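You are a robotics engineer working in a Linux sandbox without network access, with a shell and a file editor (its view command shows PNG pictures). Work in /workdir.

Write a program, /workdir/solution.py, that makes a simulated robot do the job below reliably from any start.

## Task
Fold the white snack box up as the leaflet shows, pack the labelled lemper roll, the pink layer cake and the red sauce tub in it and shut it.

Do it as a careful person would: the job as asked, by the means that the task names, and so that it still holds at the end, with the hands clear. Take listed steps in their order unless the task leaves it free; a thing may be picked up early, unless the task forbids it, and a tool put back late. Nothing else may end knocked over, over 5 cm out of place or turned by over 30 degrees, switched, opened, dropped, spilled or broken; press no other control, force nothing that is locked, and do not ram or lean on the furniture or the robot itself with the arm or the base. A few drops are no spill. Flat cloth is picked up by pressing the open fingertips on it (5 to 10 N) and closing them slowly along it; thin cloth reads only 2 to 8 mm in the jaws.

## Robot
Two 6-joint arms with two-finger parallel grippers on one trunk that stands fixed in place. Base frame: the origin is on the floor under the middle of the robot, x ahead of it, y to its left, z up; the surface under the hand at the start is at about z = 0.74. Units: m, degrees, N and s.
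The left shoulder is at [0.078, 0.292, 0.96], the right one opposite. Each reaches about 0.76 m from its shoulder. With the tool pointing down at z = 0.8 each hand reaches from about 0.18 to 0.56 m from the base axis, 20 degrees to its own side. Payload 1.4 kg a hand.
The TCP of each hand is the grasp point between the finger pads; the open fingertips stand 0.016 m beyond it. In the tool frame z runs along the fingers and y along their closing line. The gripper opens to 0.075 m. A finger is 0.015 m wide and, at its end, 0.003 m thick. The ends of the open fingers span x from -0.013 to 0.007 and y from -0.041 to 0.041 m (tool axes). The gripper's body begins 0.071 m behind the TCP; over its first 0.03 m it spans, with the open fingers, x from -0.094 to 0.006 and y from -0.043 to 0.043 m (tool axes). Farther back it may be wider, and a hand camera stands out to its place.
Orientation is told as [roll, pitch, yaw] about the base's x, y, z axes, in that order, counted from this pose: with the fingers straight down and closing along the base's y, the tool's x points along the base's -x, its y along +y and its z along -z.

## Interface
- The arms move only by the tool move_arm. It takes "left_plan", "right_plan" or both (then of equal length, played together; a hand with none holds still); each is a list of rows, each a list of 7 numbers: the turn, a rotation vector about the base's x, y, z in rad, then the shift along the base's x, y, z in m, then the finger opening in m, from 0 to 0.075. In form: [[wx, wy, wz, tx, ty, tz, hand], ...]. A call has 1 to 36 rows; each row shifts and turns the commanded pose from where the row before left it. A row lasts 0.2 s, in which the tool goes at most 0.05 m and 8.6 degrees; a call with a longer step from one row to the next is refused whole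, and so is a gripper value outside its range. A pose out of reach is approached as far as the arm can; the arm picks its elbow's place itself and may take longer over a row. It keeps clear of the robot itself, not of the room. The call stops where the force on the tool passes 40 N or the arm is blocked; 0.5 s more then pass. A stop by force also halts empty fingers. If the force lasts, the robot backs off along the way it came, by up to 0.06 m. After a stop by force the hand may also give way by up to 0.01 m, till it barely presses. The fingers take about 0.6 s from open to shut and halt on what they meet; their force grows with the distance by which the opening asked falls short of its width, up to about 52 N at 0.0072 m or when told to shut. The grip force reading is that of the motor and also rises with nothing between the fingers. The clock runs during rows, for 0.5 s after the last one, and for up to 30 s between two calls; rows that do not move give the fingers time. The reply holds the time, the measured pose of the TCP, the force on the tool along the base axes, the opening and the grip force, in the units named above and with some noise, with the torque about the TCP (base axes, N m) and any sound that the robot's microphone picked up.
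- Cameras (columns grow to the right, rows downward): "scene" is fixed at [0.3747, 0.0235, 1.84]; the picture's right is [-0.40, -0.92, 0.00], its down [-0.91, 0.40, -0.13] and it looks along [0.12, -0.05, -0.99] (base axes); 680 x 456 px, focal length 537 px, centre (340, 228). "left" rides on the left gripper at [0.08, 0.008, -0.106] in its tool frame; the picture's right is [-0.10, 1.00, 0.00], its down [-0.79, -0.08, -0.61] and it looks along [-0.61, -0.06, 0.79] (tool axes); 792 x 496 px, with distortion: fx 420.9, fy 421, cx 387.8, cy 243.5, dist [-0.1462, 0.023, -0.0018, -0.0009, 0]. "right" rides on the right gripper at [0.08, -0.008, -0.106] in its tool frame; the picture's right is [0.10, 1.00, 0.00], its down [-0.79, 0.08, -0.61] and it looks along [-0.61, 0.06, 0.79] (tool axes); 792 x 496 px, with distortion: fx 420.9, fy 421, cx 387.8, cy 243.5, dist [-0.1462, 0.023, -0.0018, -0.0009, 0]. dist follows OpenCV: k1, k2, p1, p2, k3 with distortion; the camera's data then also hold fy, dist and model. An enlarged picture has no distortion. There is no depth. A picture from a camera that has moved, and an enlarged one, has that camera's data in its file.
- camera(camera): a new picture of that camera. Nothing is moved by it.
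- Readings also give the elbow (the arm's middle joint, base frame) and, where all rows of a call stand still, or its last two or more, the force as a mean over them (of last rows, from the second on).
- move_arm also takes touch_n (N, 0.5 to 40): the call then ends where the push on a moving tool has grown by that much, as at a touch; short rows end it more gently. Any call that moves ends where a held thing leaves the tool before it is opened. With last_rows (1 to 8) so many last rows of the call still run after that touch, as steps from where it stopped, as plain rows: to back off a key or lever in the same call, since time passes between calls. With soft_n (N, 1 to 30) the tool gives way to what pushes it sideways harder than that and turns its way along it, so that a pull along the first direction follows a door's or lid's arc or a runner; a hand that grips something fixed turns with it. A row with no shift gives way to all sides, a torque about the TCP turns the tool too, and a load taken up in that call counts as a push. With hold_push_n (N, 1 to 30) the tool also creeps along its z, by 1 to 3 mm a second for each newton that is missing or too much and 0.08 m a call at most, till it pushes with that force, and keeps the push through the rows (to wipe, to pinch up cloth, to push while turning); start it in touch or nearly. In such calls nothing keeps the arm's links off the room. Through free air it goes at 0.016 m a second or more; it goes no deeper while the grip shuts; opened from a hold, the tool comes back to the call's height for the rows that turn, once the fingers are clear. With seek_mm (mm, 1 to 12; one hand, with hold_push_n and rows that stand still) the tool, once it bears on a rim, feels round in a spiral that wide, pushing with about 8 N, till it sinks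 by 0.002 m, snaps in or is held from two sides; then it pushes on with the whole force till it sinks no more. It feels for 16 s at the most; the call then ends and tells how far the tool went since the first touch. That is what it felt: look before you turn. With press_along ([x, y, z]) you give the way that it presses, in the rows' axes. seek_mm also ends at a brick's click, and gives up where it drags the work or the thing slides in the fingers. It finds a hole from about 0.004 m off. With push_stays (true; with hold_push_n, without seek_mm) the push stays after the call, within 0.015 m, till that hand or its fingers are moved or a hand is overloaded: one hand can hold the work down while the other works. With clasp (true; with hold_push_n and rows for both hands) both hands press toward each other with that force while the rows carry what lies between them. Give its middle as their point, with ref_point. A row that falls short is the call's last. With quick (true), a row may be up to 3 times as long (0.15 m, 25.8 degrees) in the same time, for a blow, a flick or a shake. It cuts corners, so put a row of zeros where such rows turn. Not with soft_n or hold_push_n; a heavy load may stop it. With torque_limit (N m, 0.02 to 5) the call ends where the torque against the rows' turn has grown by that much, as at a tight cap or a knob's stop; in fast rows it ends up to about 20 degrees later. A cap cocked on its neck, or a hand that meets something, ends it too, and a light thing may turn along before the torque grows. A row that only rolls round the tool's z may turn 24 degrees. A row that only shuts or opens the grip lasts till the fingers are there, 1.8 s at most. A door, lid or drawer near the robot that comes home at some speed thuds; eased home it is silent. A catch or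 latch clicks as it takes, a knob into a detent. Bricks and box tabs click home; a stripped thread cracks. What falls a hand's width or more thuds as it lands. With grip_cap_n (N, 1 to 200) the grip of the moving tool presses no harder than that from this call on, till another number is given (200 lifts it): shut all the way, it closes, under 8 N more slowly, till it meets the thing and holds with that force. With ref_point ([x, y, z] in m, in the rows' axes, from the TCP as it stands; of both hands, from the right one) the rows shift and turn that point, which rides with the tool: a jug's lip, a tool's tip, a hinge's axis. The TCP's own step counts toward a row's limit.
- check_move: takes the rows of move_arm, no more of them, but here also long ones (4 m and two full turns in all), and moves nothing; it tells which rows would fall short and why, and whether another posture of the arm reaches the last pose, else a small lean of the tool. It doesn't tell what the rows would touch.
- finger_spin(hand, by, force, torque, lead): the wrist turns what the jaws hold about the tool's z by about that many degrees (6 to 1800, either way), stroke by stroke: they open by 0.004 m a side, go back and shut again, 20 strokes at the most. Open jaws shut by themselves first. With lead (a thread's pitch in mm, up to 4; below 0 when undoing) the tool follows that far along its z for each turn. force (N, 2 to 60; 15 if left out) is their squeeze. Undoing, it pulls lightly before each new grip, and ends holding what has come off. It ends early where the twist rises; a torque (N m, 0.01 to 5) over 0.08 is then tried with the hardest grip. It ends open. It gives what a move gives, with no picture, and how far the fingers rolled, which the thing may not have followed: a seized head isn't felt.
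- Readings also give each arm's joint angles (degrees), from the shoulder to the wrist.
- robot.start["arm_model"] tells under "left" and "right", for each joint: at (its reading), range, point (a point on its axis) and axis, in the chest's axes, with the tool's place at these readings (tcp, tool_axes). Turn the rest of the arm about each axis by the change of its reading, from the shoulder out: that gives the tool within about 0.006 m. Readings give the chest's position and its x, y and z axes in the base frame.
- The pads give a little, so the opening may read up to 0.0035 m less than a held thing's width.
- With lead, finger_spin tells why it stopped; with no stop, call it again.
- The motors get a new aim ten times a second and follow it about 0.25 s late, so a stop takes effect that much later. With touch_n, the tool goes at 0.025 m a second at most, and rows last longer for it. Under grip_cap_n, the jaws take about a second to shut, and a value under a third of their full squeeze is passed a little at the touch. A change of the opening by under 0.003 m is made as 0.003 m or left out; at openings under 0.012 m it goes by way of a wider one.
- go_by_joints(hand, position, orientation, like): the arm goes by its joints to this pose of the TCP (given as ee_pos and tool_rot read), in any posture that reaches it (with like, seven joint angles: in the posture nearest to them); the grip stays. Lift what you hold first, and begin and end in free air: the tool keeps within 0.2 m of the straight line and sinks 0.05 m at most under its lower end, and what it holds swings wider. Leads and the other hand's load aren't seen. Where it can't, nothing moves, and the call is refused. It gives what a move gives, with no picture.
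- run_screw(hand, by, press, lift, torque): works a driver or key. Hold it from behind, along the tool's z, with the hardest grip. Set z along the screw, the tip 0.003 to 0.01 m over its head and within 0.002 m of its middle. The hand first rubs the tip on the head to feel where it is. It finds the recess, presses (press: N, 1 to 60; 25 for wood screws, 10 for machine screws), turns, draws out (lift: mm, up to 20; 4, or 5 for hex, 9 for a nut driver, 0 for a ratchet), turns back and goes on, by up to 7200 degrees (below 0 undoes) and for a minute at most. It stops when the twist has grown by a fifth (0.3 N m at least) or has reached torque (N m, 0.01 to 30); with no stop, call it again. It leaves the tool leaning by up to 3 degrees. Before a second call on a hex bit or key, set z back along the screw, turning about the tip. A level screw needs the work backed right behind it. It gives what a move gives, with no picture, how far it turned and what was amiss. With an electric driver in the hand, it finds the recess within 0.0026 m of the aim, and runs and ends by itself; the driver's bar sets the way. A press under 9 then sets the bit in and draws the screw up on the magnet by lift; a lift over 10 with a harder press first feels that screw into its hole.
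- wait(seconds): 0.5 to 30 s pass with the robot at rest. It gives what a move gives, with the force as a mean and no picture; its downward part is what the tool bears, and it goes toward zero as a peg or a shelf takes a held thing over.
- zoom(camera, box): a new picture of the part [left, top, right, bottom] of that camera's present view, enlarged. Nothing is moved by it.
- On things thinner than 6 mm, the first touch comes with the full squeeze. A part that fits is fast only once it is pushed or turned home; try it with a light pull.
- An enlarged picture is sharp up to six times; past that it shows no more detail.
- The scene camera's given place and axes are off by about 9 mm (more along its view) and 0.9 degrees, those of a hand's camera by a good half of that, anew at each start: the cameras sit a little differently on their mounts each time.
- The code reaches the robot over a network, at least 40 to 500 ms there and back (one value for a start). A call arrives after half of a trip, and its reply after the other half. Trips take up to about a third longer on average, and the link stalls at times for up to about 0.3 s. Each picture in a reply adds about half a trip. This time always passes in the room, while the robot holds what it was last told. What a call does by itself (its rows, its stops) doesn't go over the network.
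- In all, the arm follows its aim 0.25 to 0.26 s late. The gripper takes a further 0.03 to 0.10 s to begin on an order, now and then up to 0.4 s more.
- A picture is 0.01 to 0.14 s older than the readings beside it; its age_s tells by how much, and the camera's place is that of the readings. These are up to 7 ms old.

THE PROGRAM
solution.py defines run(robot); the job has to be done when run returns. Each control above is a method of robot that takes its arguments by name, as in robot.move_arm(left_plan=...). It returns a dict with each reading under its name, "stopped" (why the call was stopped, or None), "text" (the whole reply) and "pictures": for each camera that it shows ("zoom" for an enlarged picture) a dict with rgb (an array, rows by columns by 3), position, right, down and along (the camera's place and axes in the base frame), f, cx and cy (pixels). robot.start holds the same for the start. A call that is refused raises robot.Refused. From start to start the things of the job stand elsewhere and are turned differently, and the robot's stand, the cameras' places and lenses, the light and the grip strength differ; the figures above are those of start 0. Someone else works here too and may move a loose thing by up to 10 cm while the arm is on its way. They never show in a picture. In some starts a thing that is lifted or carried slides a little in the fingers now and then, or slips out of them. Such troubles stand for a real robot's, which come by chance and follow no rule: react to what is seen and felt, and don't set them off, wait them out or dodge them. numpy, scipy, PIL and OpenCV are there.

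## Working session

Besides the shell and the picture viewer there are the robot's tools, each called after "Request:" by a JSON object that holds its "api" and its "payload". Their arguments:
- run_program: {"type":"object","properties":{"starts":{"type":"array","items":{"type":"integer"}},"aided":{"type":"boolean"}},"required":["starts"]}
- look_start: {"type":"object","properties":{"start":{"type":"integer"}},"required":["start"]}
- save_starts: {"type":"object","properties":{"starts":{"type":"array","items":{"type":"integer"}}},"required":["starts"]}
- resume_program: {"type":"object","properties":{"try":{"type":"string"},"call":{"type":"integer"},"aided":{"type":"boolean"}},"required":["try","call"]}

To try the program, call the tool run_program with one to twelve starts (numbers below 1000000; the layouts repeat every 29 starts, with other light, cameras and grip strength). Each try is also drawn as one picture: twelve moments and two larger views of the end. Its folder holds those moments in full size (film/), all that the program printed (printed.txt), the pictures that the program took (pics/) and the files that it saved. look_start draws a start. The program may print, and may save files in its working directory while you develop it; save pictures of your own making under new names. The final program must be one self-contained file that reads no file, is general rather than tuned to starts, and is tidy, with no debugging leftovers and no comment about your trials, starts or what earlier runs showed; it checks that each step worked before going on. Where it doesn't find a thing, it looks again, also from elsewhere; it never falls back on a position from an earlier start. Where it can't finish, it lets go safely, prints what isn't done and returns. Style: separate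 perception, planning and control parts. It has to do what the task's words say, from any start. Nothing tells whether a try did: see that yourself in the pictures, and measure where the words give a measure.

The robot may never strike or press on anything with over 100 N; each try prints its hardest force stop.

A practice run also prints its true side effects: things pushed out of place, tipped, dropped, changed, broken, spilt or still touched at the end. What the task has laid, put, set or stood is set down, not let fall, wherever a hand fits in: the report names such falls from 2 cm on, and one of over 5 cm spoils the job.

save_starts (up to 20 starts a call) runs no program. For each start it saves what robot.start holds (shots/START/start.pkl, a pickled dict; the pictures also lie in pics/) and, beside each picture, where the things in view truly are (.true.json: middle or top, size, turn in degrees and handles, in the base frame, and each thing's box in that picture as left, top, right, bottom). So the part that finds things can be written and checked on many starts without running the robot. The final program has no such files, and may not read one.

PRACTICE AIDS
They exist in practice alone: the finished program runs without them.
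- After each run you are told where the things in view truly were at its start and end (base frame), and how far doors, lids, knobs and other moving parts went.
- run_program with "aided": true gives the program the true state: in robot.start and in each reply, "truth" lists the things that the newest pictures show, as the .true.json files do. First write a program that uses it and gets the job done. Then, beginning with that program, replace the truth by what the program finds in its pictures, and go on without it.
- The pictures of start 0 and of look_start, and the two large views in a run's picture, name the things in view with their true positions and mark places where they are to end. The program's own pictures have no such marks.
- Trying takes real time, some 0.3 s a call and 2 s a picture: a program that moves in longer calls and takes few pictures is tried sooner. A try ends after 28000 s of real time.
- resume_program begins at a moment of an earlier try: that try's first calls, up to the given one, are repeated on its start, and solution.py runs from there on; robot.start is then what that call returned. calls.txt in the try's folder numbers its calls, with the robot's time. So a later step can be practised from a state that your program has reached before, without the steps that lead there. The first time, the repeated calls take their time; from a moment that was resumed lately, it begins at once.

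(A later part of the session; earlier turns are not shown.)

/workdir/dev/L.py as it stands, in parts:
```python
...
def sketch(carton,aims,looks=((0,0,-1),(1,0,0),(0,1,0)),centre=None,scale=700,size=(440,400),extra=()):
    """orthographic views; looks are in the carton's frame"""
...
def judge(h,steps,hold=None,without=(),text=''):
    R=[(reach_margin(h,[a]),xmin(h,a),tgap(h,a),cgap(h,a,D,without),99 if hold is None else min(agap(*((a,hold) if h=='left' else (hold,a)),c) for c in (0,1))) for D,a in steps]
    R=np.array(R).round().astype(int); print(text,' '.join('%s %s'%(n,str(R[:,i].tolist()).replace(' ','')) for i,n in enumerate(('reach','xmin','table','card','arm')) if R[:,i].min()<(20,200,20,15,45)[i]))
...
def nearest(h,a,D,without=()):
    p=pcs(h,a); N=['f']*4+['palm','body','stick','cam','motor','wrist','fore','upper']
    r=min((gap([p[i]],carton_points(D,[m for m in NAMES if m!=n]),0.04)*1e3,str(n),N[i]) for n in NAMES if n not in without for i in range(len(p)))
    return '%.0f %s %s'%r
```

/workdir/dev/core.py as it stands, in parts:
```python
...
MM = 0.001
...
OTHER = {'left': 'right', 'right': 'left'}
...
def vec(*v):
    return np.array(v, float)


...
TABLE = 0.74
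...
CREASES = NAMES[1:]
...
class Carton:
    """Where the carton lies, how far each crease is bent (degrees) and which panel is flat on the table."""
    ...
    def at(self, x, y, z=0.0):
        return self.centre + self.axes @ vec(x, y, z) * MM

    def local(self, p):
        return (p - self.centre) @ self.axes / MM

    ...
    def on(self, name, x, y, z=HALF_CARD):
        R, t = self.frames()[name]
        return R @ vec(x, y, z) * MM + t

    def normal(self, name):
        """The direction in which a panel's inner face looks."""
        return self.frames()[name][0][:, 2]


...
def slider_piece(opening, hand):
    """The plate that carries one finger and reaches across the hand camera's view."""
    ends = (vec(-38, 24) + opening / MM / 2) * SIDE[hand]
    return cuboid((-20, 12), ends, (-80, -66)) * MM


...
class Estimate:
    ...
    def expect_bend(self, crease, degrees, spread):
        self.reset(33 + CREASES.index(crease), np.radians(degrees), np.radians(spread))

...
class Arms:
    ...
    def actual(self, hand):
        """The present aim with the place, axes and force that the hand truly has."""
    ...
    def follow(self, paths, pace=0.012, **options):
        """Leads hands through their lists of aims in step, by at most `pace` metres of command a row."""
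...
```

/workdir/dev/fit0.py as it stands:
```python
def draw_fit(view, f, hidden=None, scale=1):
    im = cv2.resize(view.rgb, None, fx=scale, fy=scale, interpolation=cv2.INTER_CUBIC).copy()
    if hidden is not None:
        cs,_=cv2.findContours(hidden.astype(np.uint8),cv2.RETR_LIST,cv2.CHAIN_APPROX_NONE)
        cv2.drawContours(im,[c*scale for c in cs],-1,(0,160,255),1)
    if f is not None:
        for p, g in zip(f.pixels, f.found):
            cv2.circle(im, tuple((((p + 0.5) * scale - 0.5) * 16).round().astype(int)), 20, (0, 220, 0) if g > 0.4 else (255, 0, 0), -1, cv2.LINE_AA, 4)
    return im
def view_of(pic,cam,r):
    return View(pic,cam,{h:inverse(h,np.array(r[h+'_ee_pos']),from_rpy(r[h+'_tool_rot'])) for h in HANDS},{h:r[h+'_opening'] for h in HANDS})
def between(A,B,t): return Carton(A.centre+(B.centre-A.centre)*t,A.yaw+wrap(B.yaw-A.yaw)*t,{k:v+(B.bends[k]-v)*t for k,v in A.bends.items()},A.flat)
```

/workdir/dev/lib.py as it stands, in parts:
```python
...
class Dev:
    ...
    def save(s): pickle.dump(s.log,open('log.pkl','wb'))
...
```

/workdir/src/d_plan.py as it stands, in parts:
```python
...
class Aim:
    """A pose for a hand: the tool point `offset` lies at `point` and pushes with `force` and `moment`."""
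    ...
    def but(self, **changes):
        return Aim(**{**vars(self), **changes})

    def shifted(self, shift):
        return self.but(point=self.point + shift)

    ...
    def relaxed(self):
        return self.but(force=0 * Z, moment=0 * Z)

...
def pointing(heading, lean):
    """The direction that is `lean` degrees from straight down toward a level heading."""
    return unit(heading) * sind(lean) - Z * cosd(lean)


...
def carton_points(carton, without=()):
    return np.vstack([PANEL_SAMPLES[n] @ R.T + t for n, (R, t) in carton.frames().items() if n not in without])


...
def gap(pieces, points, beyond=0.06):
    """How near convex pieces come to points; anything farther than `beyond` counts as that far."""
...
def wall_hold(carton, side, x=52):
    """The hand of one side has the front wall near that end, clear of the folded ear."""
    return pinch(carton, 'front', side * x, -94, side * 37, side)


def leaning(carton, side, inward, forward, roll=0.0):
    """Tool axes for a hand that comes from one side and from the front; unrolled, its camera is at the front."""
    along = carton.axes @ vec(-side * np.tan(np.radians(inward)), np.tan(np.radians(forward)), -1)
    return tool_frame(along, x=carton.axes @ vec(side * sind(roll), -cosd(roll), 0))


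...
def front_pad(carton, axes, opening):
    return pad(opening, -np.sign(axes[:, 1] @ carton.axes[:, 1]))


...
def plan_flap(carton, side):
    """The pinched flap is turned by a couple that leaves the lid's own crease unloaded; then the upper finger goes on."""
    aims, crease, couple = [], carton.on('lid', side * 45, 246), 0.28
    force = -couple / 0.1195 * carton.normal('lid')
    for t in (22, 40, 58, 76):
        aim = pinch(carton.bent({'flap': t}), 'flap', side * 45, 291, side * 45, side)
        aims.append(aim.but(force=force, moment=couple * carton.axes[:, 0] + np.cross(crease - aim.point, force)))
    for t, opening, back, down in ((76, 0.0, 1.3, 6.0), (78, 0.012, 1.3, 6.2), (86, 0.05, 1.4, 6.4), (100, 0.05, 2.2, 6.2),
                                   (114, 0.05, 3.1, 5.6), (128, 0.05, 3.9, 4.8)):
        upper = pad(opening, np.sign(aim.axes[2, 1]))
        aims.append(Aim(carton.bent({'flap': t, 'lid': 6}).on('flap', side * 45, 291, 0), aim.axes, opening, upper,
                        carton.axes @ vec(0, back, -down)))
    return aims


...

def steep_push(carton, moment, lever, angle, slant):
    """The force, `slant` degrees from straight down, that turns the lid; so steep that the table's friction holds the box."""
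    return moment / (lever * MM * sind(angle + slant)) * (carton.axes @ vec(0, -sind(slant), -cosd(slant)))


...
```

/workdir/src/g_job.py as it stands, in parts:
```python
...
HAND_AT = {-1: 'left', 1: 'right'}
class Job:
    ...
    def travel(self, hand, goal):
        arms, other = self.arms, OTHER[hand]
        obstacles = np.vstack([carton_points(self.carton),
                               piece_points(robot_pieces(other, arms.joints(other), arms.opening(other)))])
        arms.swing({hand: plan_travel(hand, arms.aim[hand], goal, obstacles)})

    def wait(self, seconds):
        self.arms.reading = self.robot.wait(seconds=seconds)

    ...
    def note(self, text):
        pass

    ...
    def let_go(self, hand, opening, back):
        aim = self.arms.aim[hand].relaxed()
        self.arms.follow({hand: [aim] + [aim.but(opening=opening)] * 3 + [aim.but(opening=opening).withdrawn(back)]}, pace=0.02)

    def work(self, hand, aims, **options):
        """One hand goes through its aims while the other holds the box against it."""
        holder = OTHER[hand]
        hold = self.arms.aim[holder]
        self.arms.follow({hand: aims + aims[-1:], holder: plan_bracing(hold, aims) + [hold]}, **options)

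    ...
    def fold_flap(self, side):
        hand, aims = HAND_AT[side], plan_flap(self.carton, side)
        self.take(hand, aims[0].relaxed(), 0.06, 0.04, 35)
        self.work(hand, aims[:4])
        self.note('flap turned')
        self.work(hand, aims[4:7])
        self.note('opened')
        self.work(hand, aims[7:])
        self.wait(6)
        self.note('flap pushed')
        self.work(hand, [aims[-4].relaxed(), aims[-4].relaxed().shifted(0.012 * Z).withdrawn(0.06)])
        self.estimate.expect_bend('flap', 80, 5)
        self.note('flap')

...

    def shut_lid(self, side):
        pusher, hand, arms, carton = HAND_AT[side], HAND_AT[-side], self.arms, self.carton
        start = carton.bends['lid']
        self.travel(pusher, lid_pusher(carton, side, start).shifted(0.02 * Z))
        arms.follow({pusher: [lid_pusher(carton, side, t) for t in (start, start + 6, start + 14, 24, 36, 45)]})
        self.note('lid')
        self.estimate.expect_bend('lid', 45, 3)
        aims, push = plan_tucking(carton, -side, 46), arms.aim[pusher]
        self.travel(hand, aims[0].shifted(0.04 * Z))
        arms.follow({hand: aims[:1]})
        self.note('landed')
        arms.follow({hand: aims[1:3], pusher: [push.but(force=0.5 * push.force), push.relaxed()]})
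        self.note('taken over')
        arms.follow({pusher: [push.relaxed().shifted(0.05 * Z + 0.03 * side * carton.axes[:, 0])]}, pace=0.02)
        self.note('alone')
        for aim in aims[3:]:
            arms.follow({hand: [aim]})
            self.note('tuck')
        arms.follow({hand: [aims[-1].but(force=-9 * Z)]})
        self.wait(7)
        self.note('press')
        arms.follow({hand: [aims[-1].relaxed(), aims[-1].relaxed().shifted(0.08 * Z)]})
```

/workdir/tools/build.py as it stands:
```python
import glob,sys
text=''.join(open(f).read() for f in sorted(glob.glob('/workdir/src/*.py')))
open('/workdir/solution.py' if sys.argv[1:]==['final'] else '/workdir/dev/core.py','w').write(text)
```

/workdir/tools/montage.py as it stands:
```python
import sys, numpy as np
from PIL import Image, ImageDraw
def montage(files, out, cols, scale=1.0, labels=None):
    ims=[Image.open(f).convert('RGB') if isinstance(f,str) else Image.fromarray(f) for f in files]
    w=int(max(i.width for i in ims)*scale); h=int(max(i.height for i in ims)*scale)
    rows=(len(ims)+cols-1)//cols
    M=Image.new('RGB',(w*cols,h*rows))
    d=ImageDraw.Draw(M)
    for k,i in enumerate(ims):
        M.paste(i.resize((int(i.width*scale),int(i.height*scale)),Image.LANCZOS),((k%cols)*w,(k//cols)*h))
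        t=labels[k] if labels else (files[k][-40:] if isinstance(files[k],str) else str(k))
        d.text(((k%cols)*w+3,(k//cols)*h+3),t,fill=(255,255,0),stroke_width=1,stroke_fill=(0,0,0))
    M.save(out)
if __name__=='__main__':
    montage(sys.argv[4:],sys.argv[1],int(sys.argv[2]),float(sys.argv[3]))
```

Request:
{"api": "resume_program", "payload": {"try": "runs/055_start28", "call": 134, "aided": true}}

```text
start 28: the program ran to its end; ended at 487 s after 52 calls; force stops 0; side effects: none; picture: runs/063_start28/film.png
truly, at the start (base frame, m): white snack box middle [0.458, -0.008, 0.741], turned 179.0 degrees; labelled lemper roll middle [0.538, 0.311, 0.757], turned -80.0 degrees; white snack box inside top [0.458, -0.012, 0.743], turned 179.0 degrees; pink layer cake middle [0.326, 0.187, 0.751], turned 53.0 degrees; red sauce tub middle [0.518, -0.384, 0.753], turned -85.0 degrees; white snack box right lid wing middle [0.343, -0.192, 0.741], turned to 0.0 degrees (shut 90.0, open 0.0); white snack box right back ear middle [0.334, -0.097, 0.741], turned to 0.0 degrees (shut 90.0, open 0.0); white snack box lid middle [0.454, -0.194, 0.741], turned to -0.0 degrees (shut 90.0, open 0.0); white snack box back wall middle [0.456, -0.102, 0.741], turned to -0.0 degrees (shut 90.0, open 0.0); white snack box tuck flap middle [0.452, -0.283, 0.741], turned to -0.0 degrees (shut 90.0, open 0.0); white snack box right front ear middle [0.338, 0.088, 0.741], turned to -0.0 degrees (shut 90.0, open 0.0); white snack box right outer wall middle [0.327, -0.005, 0.741], turned to 0.0 degrees (shut 90.0, open 0.0); white snack box right wall top middle [0.292, -0.004, 0.741], turned to 0.0 degrees (shut 90.0, open 0.0); white snack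 box right inner wall middle [0.256, -0.003, 0.741], turned to 0.0 degrees (shut 90.0, open 0.0); white snack box left lid wing middle [0.565, -0.197, 0.741], turned to 0.0 degrees (shut 90.0, open 0.0); white snack box front wall middle [0.461, 0.086, 0.741], turned to 0.0 degrees (shut 90.0, open 0.0)
truly, at the end (base frame, m): white snack box middle [0.457, -0.014, 0.741], turned -93.0 degrees; labelled lemper roll middle [0.538, 0.311, 0.757], turned -80.0 degrees; white snack box inside top [0.461, -0.015, 0.743], turned -93.0 degrees; pink layer cake middle [0.327, 0.188, 0.751], turned 55.0 degrees; red sauce tub middle [0.518, -0.384, 0.753], turned -85.0 degrees; white snack box tuck flap middle [0.391, -0.011, 0.865], turned to 50.6 degrees (shut 90.0, open 0.0); white snack box lid middle [0.468, -0.015, 0.84], turned to 54.7 degrees (shut 90.0, open 0.0); white snack box left lid wing middle [0.458, 0.07, 0.821], turned to 96.1 degrees (shut 90.0, open 0.0); white snack box left wall top middle [0.462, 0.081, 0.807], turned to 89.8 degrees (shut 90.0, open 0.0); white snack box right lid wing middle [0.449, -0.098, 0.821], turned to 96.1 degrees (shut 90.0, open 0.0); white snack box front wall middle [0.397, -0.011, 0.774], turned to 90.9 degrees (shut 90.0, open 0.0); white snack box right wall top middle [0.452, -0.109, 0.807], turned to 87.9 degrees (shut 90.0, open 0.0); white snack box left front ear middle [0.429, 0.082, 0.772], turned to 89.6 degrees (shut 90.0, open 0.0); white snack box left inner wall middle [0.462, 0.077, 0.775], turned to 89.6 degrees (shut 90.0, open 0.0); white snack box left outer wall middle [0.463, 0.084, 0.774], turned to 89.6 degrees (shut 90.0, open 0.0); white snack box right outer wall middle [0.452, -0.113, 0.774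], turned to 89.6 degrees (shut 90.0, open 0.0)
truly, parts that move: white snack box right lid wing turns from 90 (shut) to 0 (open) degrees: 0 at the start, 0 to 172 on the way, 96.1 at the end; white snack box right back ear turns from 90 (shut) to 0 (open) degrees: 0 at the start, 0 to 0 on the way, 0 at the end; white snack box lid turns from 90 (shut) to 0 (open) degrees: -0 at the start, -4.4 to 87 on the way, 54.7 at the end; white snack box back wall turns from 90 (shut) to 0 (open) degrees: -0 at the start, -0 to 91.2 on the way, 91.2 at the end; white snack box tuck flap turns from 90 (shut) to 0 (open) degrees: -0 at the start, -0 to 103.3 on the way, 50.6 at the end; white snack box right front ear turns from 90 (shut) to 0 (open) degrees: -0 at the start, -0 to 89.5 on the way, 89.5 at the end; white snack box right outer wall turns from 90 (shut) to 0 (open) degrees: 0 at the start, 0 to 89.6 on the way, 89.6 at the end; white snack box right wall top turns from 90 (shut) to 0 (open) degrees: 0 at the start, 0 to 87.9 on the way, 87.9 at the end
13)o9 r(48,8,176)F(1,-0,-5)o50 box d(4,2,-1) | back=89.7 lid=7.9 flap=103.3
#143 flap pushed l(-94,-41,67)F(-0,2,-13)o9 r(60,17,117)F(0,1,-1)o50 box d(4,2,-1) | lid=-1.1
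#144 flap l(-94,-41,67)F(-0,2,-13)o9 r(87,-32,210)F(1,-2,0)o50 box d(4,2,-1) | flap=64.5
#149 wing pushed l(-95,-42,67)F(-0,2,-13)o9 r(63,47,114)F(-2,1,0)o39 box d(3,2,0) tilt1 | lid=-4.4 w+=139.1
#151 wing squeezed l(-95,-42,67)F(-0,2,-13)o9 r(56,62,112)F(-2,1,-1)o6 box d(3,1,0) | lid=0.6 w+=172.0
#152 wing l(-95,-42,67)F(-0,2,-13)o9 r(140,26,142)F(1,0,1)o64 box d(3,1,0) | w+=96.3
MARK wing1 154
#162 wing pushed l(-60,45,113)F(1,1,1)o40 r(47,-57,36)F(-1,-0,-11)o2 box d(5,4,-0) | front=87.9 back=89.0 lid=-4.4 o-=89.6 r-=89.8 w-=139.4
#164 wing squeezed l(-55,63,112)F(1,0,-1)o6 r(47,-57,36)F(-1,0,-11)o2 box d(5,4,-0) | back=89.9 lid=0.6 w-=172.0
#165 wing l(-139,24,142)F(-1,0,1)o63 r(47,-57,36)F(-1,0,-11)o2 box d(5,4,-0) tilt1 | front=88.6 lid=-0.6 w-=96.2
   est [455.4  -5.5] -91.4 box [455  -9 741] yaw -92.0 tilt 0 | front=88.0 back=89.2 flap=67.2 fe+=90.0 be+=90.0 o+=90.0 r+=90.0 i+=90.0 w+=97.6 fe-=90.1 be-=90.0 o-=90.1 r-=89.6 i-=89.6 w-=95.8
MARK wings 168
#170 lid l(-141,21,142)F(-1,-0,1)o63 r(47,-25,145)F(1,-1,-1)o0 box d(4,-0,-1) | front=89.3 back=91.2 lid=48.8
#172 landed l(-31,4,135)F(1,1,-2)o60 r(49,-27,142)F(1,-1,-1)o0 box d(5,-1,-2) | lid=50.3 flap=70.8
#173 taken over l(-37,-16,107)F(-1,-0,-1)o51 r(47,-21,148)F(1,-2,3)o0 box d(4,1,-2) | lid=62.9 flap=75.2
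#174 alone l(-37,-15,107)F(-1,-0,-1)o51 r(76,-20,200)F(1,-2,2)o0 box d(4,1,-2) | 
#175 tuck l(-41,-24,96)F(-1,-0,0)o42 r(76,-20,200)F(1,-2,2)o0 box d(4,2,-3) | lid=71.3 flap=76.3
#176 tuck l(-40,-28,90)F(-1,-0,-0)o40 r(76,-20,200)F(1,-2,2)o0 box d(4,3,-3) | lid=75.7 flap=74.1
#177 tuck l(-40,-30,85)F(1,1,-3)o36 r(76,-20,200)F(1,-2,2)o0 box d(4,3,-3) | lid=78.7 flap=72.8
#178 tuck l(-40,-26,82)F(0,-1,-1)o50 r(76,-20,200)F(1,-2,2)o0 box d(5,3,-3) | lid=80.1 flap=64.2
#179 tuck l(-38,-25,75)F(0,-1,-2)o58 r(76,-20,201)F(1,-2,2)o0 box d(5,3,-3) | lid=84.5 flap=61.3
#180 tuck l(-37,-25,72)F(2,1,-7)o58 r(76,-20,201)F(1,-2,2)o0 box d(5,3,-3) | front=90.6 lid=86.1 flap=51.9
#182 press l(-36,-24,72)F(2,1,-12)o58 r(76,-20,201)F(1,-2,2)o0 box d(6,3,-3) | front=91.2 lid=87.0 flap=43.3
#183 off l(-33,-23,143)F(-1,-1,2)o58 r(76,-20,201)F(1,-2,2)o0 box d(8,2,-2) | lid=54.7 flap=50.6
#185 off l(-33,-23,144)F(-1,-1,2)o58 r(76,-19,201)F(1,-2,2)o0 box d(8,2,-2) | 
#186 later l(-32,-23,145)F(-1,-1,2)o58 r(76,-19,202)F(1,-1,1)o0 box d(8,2,-2) |
```

```bash
cd /workdir; python3 - <<'E'
s=open('src/d_plan.py').read()
s=s[:s.index("def steep_push(")]+'''FORK = 0.037


def plan_fork_entry(carton, side):
    """The front fingertip takes the flap down while the other comes to lie behind the lid."""
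    axes, aims = leaning(carton, side, 45, 0, 90), []
    for t, opening, back, down in ((carton.bends['flap'], 0.06, -0.2, 0.5), (92, 0.054, 0.2, 2.4), (112, 0.044, 1.2, 3.6)):
        corner = front_pad(carton, axes, opening) + 6.5 * MM * X
        aims.append(Aim(carton.bent({'flap': t}).on('flap', side * 25, 286, 0), axes, opening, corner, carton.axes @ vec(0, back, -down)))
    return [aims[0].relaxed().shifted(0.02 * Z + 0.005 * carton.axes[:, 1])] + aims + [lid_fork(carton, side, carton.bends['lid'])]


def lid_fork(carton, side, angle):
    """The fingertips are astride the flap's crease, and press so steeply that the table's friction holds the box."""
    bent = carton.bent({'lid': angle, 'flap': np.interp(angle, (20, 62), (127, 117))})
    axes = leaning(carton, side, np.interp(angle, (10, 60), (45, 32)), np.interp(angle, (5, 60), (0, 22)), 90)
    across = -np.sign(axes[:, 1] @ carton.axes[:, 1]) * axes[:, 1] * FORK / 2
    faces = np.array([bent.normal('lid'), bent.normal('flap'), carton.axes[:, 0]])
    touched = [bent.on('lid', 0, 246, 0) - across * -1, bent.on('flap', 0, 246, 0) - across, carton.at(side * 25, 0)]
    middle = np.linalg.solve(faces, (faces * touched).sum(1))
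    push = carton.axes @ pointing(-Y, np.interp(angle, (0, 12, 65), (0, 10, 4)))
    lever = np.cross(middle - bent.on('lid', 0, 126.5), push) @ carton.axes[:, 0]
    force = np.interp(angle - carton.bends['lid'], (0, 12), (4.0, 0.28 / max(lever, 0.05)))
    return Aim(middle, axes, FORK, vec(5, 0, 16) * MM, force * push)


def plan_shutting(carton, side, start):
    """The front finger lets the flap go and passes over the front wall; the rear one presses the lid home."""
    aims = []
    for t, forward, opening, press in ((start + 3, 6, 0.05, 3.0), (max(start + 6, 82), 2, 0.064, 3.5), (91, 2, 0.064, 8)):
        axes = leaning(carton, side, 32, forward, 90)
        rear = (front_pad(carton, axes, opening) + 6.5 * MM * X) * vec(1, -1, 1)
        aims.append(Aim(carton.bent({'lid': t}).on('lid', side * 25, 210, 0), axes, opening, rear, -press * Z))
    return aims
'''
s=s.replace("- across * -1,","+ across,")
s=s.replace("(114, 0.05, 3.1, 5.6), (128, 0.05, 3.9, 4.8)):","(112, 0.05, 3.0, 5.6)):")
open('src/d_plan.py','w').write(s)
s=open('src/g_job.py').read()
s=s.replace("        self.wait(6)\n        self.note('flap pushed')\n        self.work(hand, [aims[-4].relaxed(), aims[-4].relaxed()","        self.note('flap pushed')\n        self.work(hand, [aims[-3].relaxed(), aims[-3].relaxed()").replace("expect_bend('flap', 80, 5)","expect_bend('flap', 64, 5)")
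s=s[:s.index("    def shut_lid(")]+'''    def shut_lid(self, side):
        hand, arms, carton = HAND_AT[side], self.arms, self.carton
        aims = plan_fork_entry(carton, side)
        self.travel(hand, aims[0])
        self.work(hand, aims[1:])
        self.note('astride')
        self.let_go(OTHER[hand], 0.02, 0.11)
        self.note('alone')
        for angle in (6, 14, 26, 40, 54):
            arms.follow({hand: [lid_fork(carton, side, angle)]})
            self.note('lid %d' % angle)
        for _ in range(6):
            now = arms.actual(hand)
            spare = (now.point[2] - abs(now.axes[2, 1]) * FORK / 2 - TABLE) / MM - 77
            if spare < 3:
                break
            angle += np.clip(spare / 2, 2, 8)
            arms.follow({hand: [lid_fork(carton, side, angle)]})
            self.note('lid %d' % angle)
        aims = plan_shutting(carton, side, 70)
        for aim in aims:
            arms.follow({hand: [aim]})
            self.note('shutting')
        self.wait(7)
        arms.follow({hand: [aims[-1].relaxed(), aims[-1].relaxed().shifted(0.08 * Z)]})
'''
open('src/g_job.py','w').write(s)
E
cat > /tmp/t.py <<'E'
import sys; sys.path.insert(0,'/workdir/dev')
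from L import *
for cx in (0.43,0.46):
  C=Carton((cx,-0.005),268.5).bent({k:90 for k in CREASES}).bent({'flap':65,'lid':0,('wing',1):96,('wing',-1):96})
  A=plan_fork_entry(C,-1); st=[(C.bent({'flap':f}),a) for f,a in zip((65,65,92,112,127),A)]
  judge('left',st,wall_hold(C,1,45).but(force=-10*Z),('lid','flap'),'a')
  s2=[(C.bent({'lid':t,'flap':np.interp(t,(20,62),(127,117))}),lid_fork(C,-1,t)) for t in (6,14,26,40,54,62,70)]+[(C.bent({'lid':t,'flap':f}),a) for (t,f),a in zip(((73,103),(82,96),(91,89)),plan_shutting(C,-1,70))]
  judge('left',s2,None,('lid','flap'),'b')
for D,a in st+s2: print(C.local(a.point).round(),(a.force@C.axes).round(1),nearest('left',a,D),round(gap([slider_piece(a.opening,'left')@a.axes.T+a.point-a.axes@a.offset],carton_points(D))*1e3))
ims=[np.vstack(sketch(D,{'left':a},looks=((-1,0,0),(0,1,0)),scale=1200,size=(320,360),centre=C.at(-30,0,140))) for D,a in (st[1],st[4],s2[3],s2[6],s2[7])]
Image.fromarray(np.hstack(ims)).save('/workdir/view/a.png')
E
python3 /tmp/t.py
```

```text
a 
b 
a reach [2,20,27,31,33]
b 
[-25.  31. 224.] [0. 0. 0.] 17 flap f 60
[-25.  26. 204.] [-0.  -0.2 -0.5] 5 flap f 42
[-25.  21. 186.] [ 0.   0.2 -2.4] 4 flap f 38
[-25.  24. 172.] [ 0.   1.2 -3.6] 4 flap f 29
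[-25.  44. 161.] [ 0.  0. -4.] 1 flap f 21
[-25.  35. 157.] [ 0.  -0.4 -4.8] 3 lid f 18
[-25.  23. 151.] [-0.  -0.9 -5.3] 5 lid f 17
[-25.   7. 142.] [-0.  -0.6 -4.3] 4 flap f 20
[-25. -10. 128.] [ 0.  -0.4 -3.6] 3 flap f 23
[-25. -23. 111.] [-0.  -0.3 -3.2] 4 flap f 28
[-25. -29. 100.] [-0.  -0.2 -3. ] 5 lid f 31
[-25. -32.  89.] [ 0.  -0.2 -2.9] 3 flap f 32
[-25. -18.  92.] [ 0.  0. -3.] 7 lid f 39
[-25. -21.  80.] [ 0.   0.  -3.5] 7 lid f 60
[-25. -22.  67.] [ 0.  0. -8.] 7 lid f 60
```

View /workdir/view/a.png

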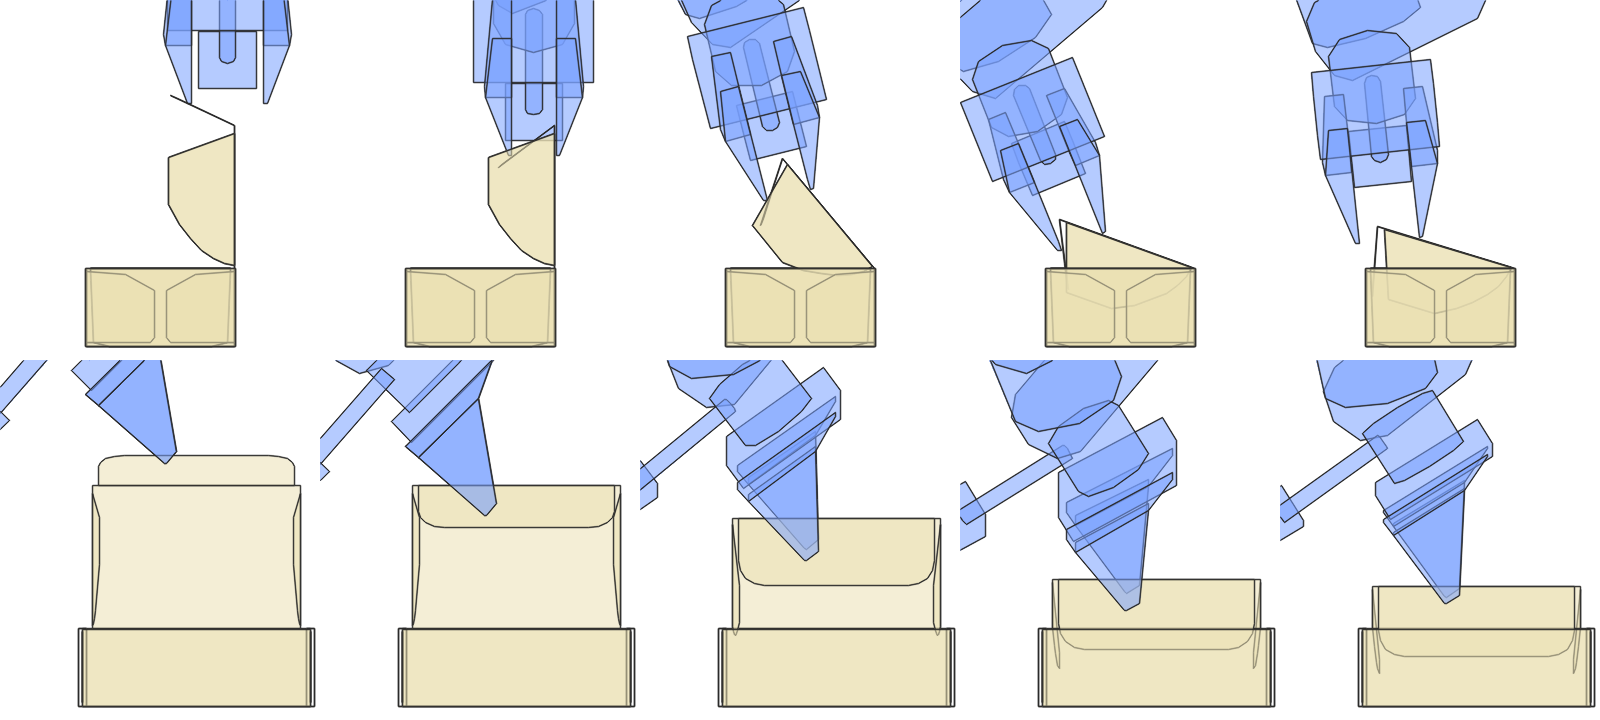

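```bash
cd /workdir; ls; wc src/*.py dev/*.py tools/*
```

```text
dev
marks
pics
runs
shots
solution.py
src
start0
tools
view
   145    614   4276 src/a_math.py
   162   1051   7378 src/b_model.py
   372   2381  19426 src/c_vision.py
   348   2436  17530 src/d_plan.py
   125    761   6548 src/e_control.py
    48    193   2144 src/f_senses.py
   167    629   7412 src/g_job.py
    73    341   4839 dev/H.py
    97    436   5857 dev/L.py
  1367   8065  64714 dev/core.py
    12     81    873 dev/fit0.py
    60    165   3049 dev/kin.py
    79    321   4349 dev/lib.py
     3     12    193 tools/build.py
    20     74   1354 tools/calib.py
    23     98   1561 tools/calib2.py
    35    182   2690 tools/dry.py
    53    227   4138 tools/fingers.py
    20     60   1022 tools/lag.py
    15     57    835 tools/montage.py
    31     68   1571 tools/rect.py
    18     63   1181 tools/t_start.py
  3273  18315 162940 total
```

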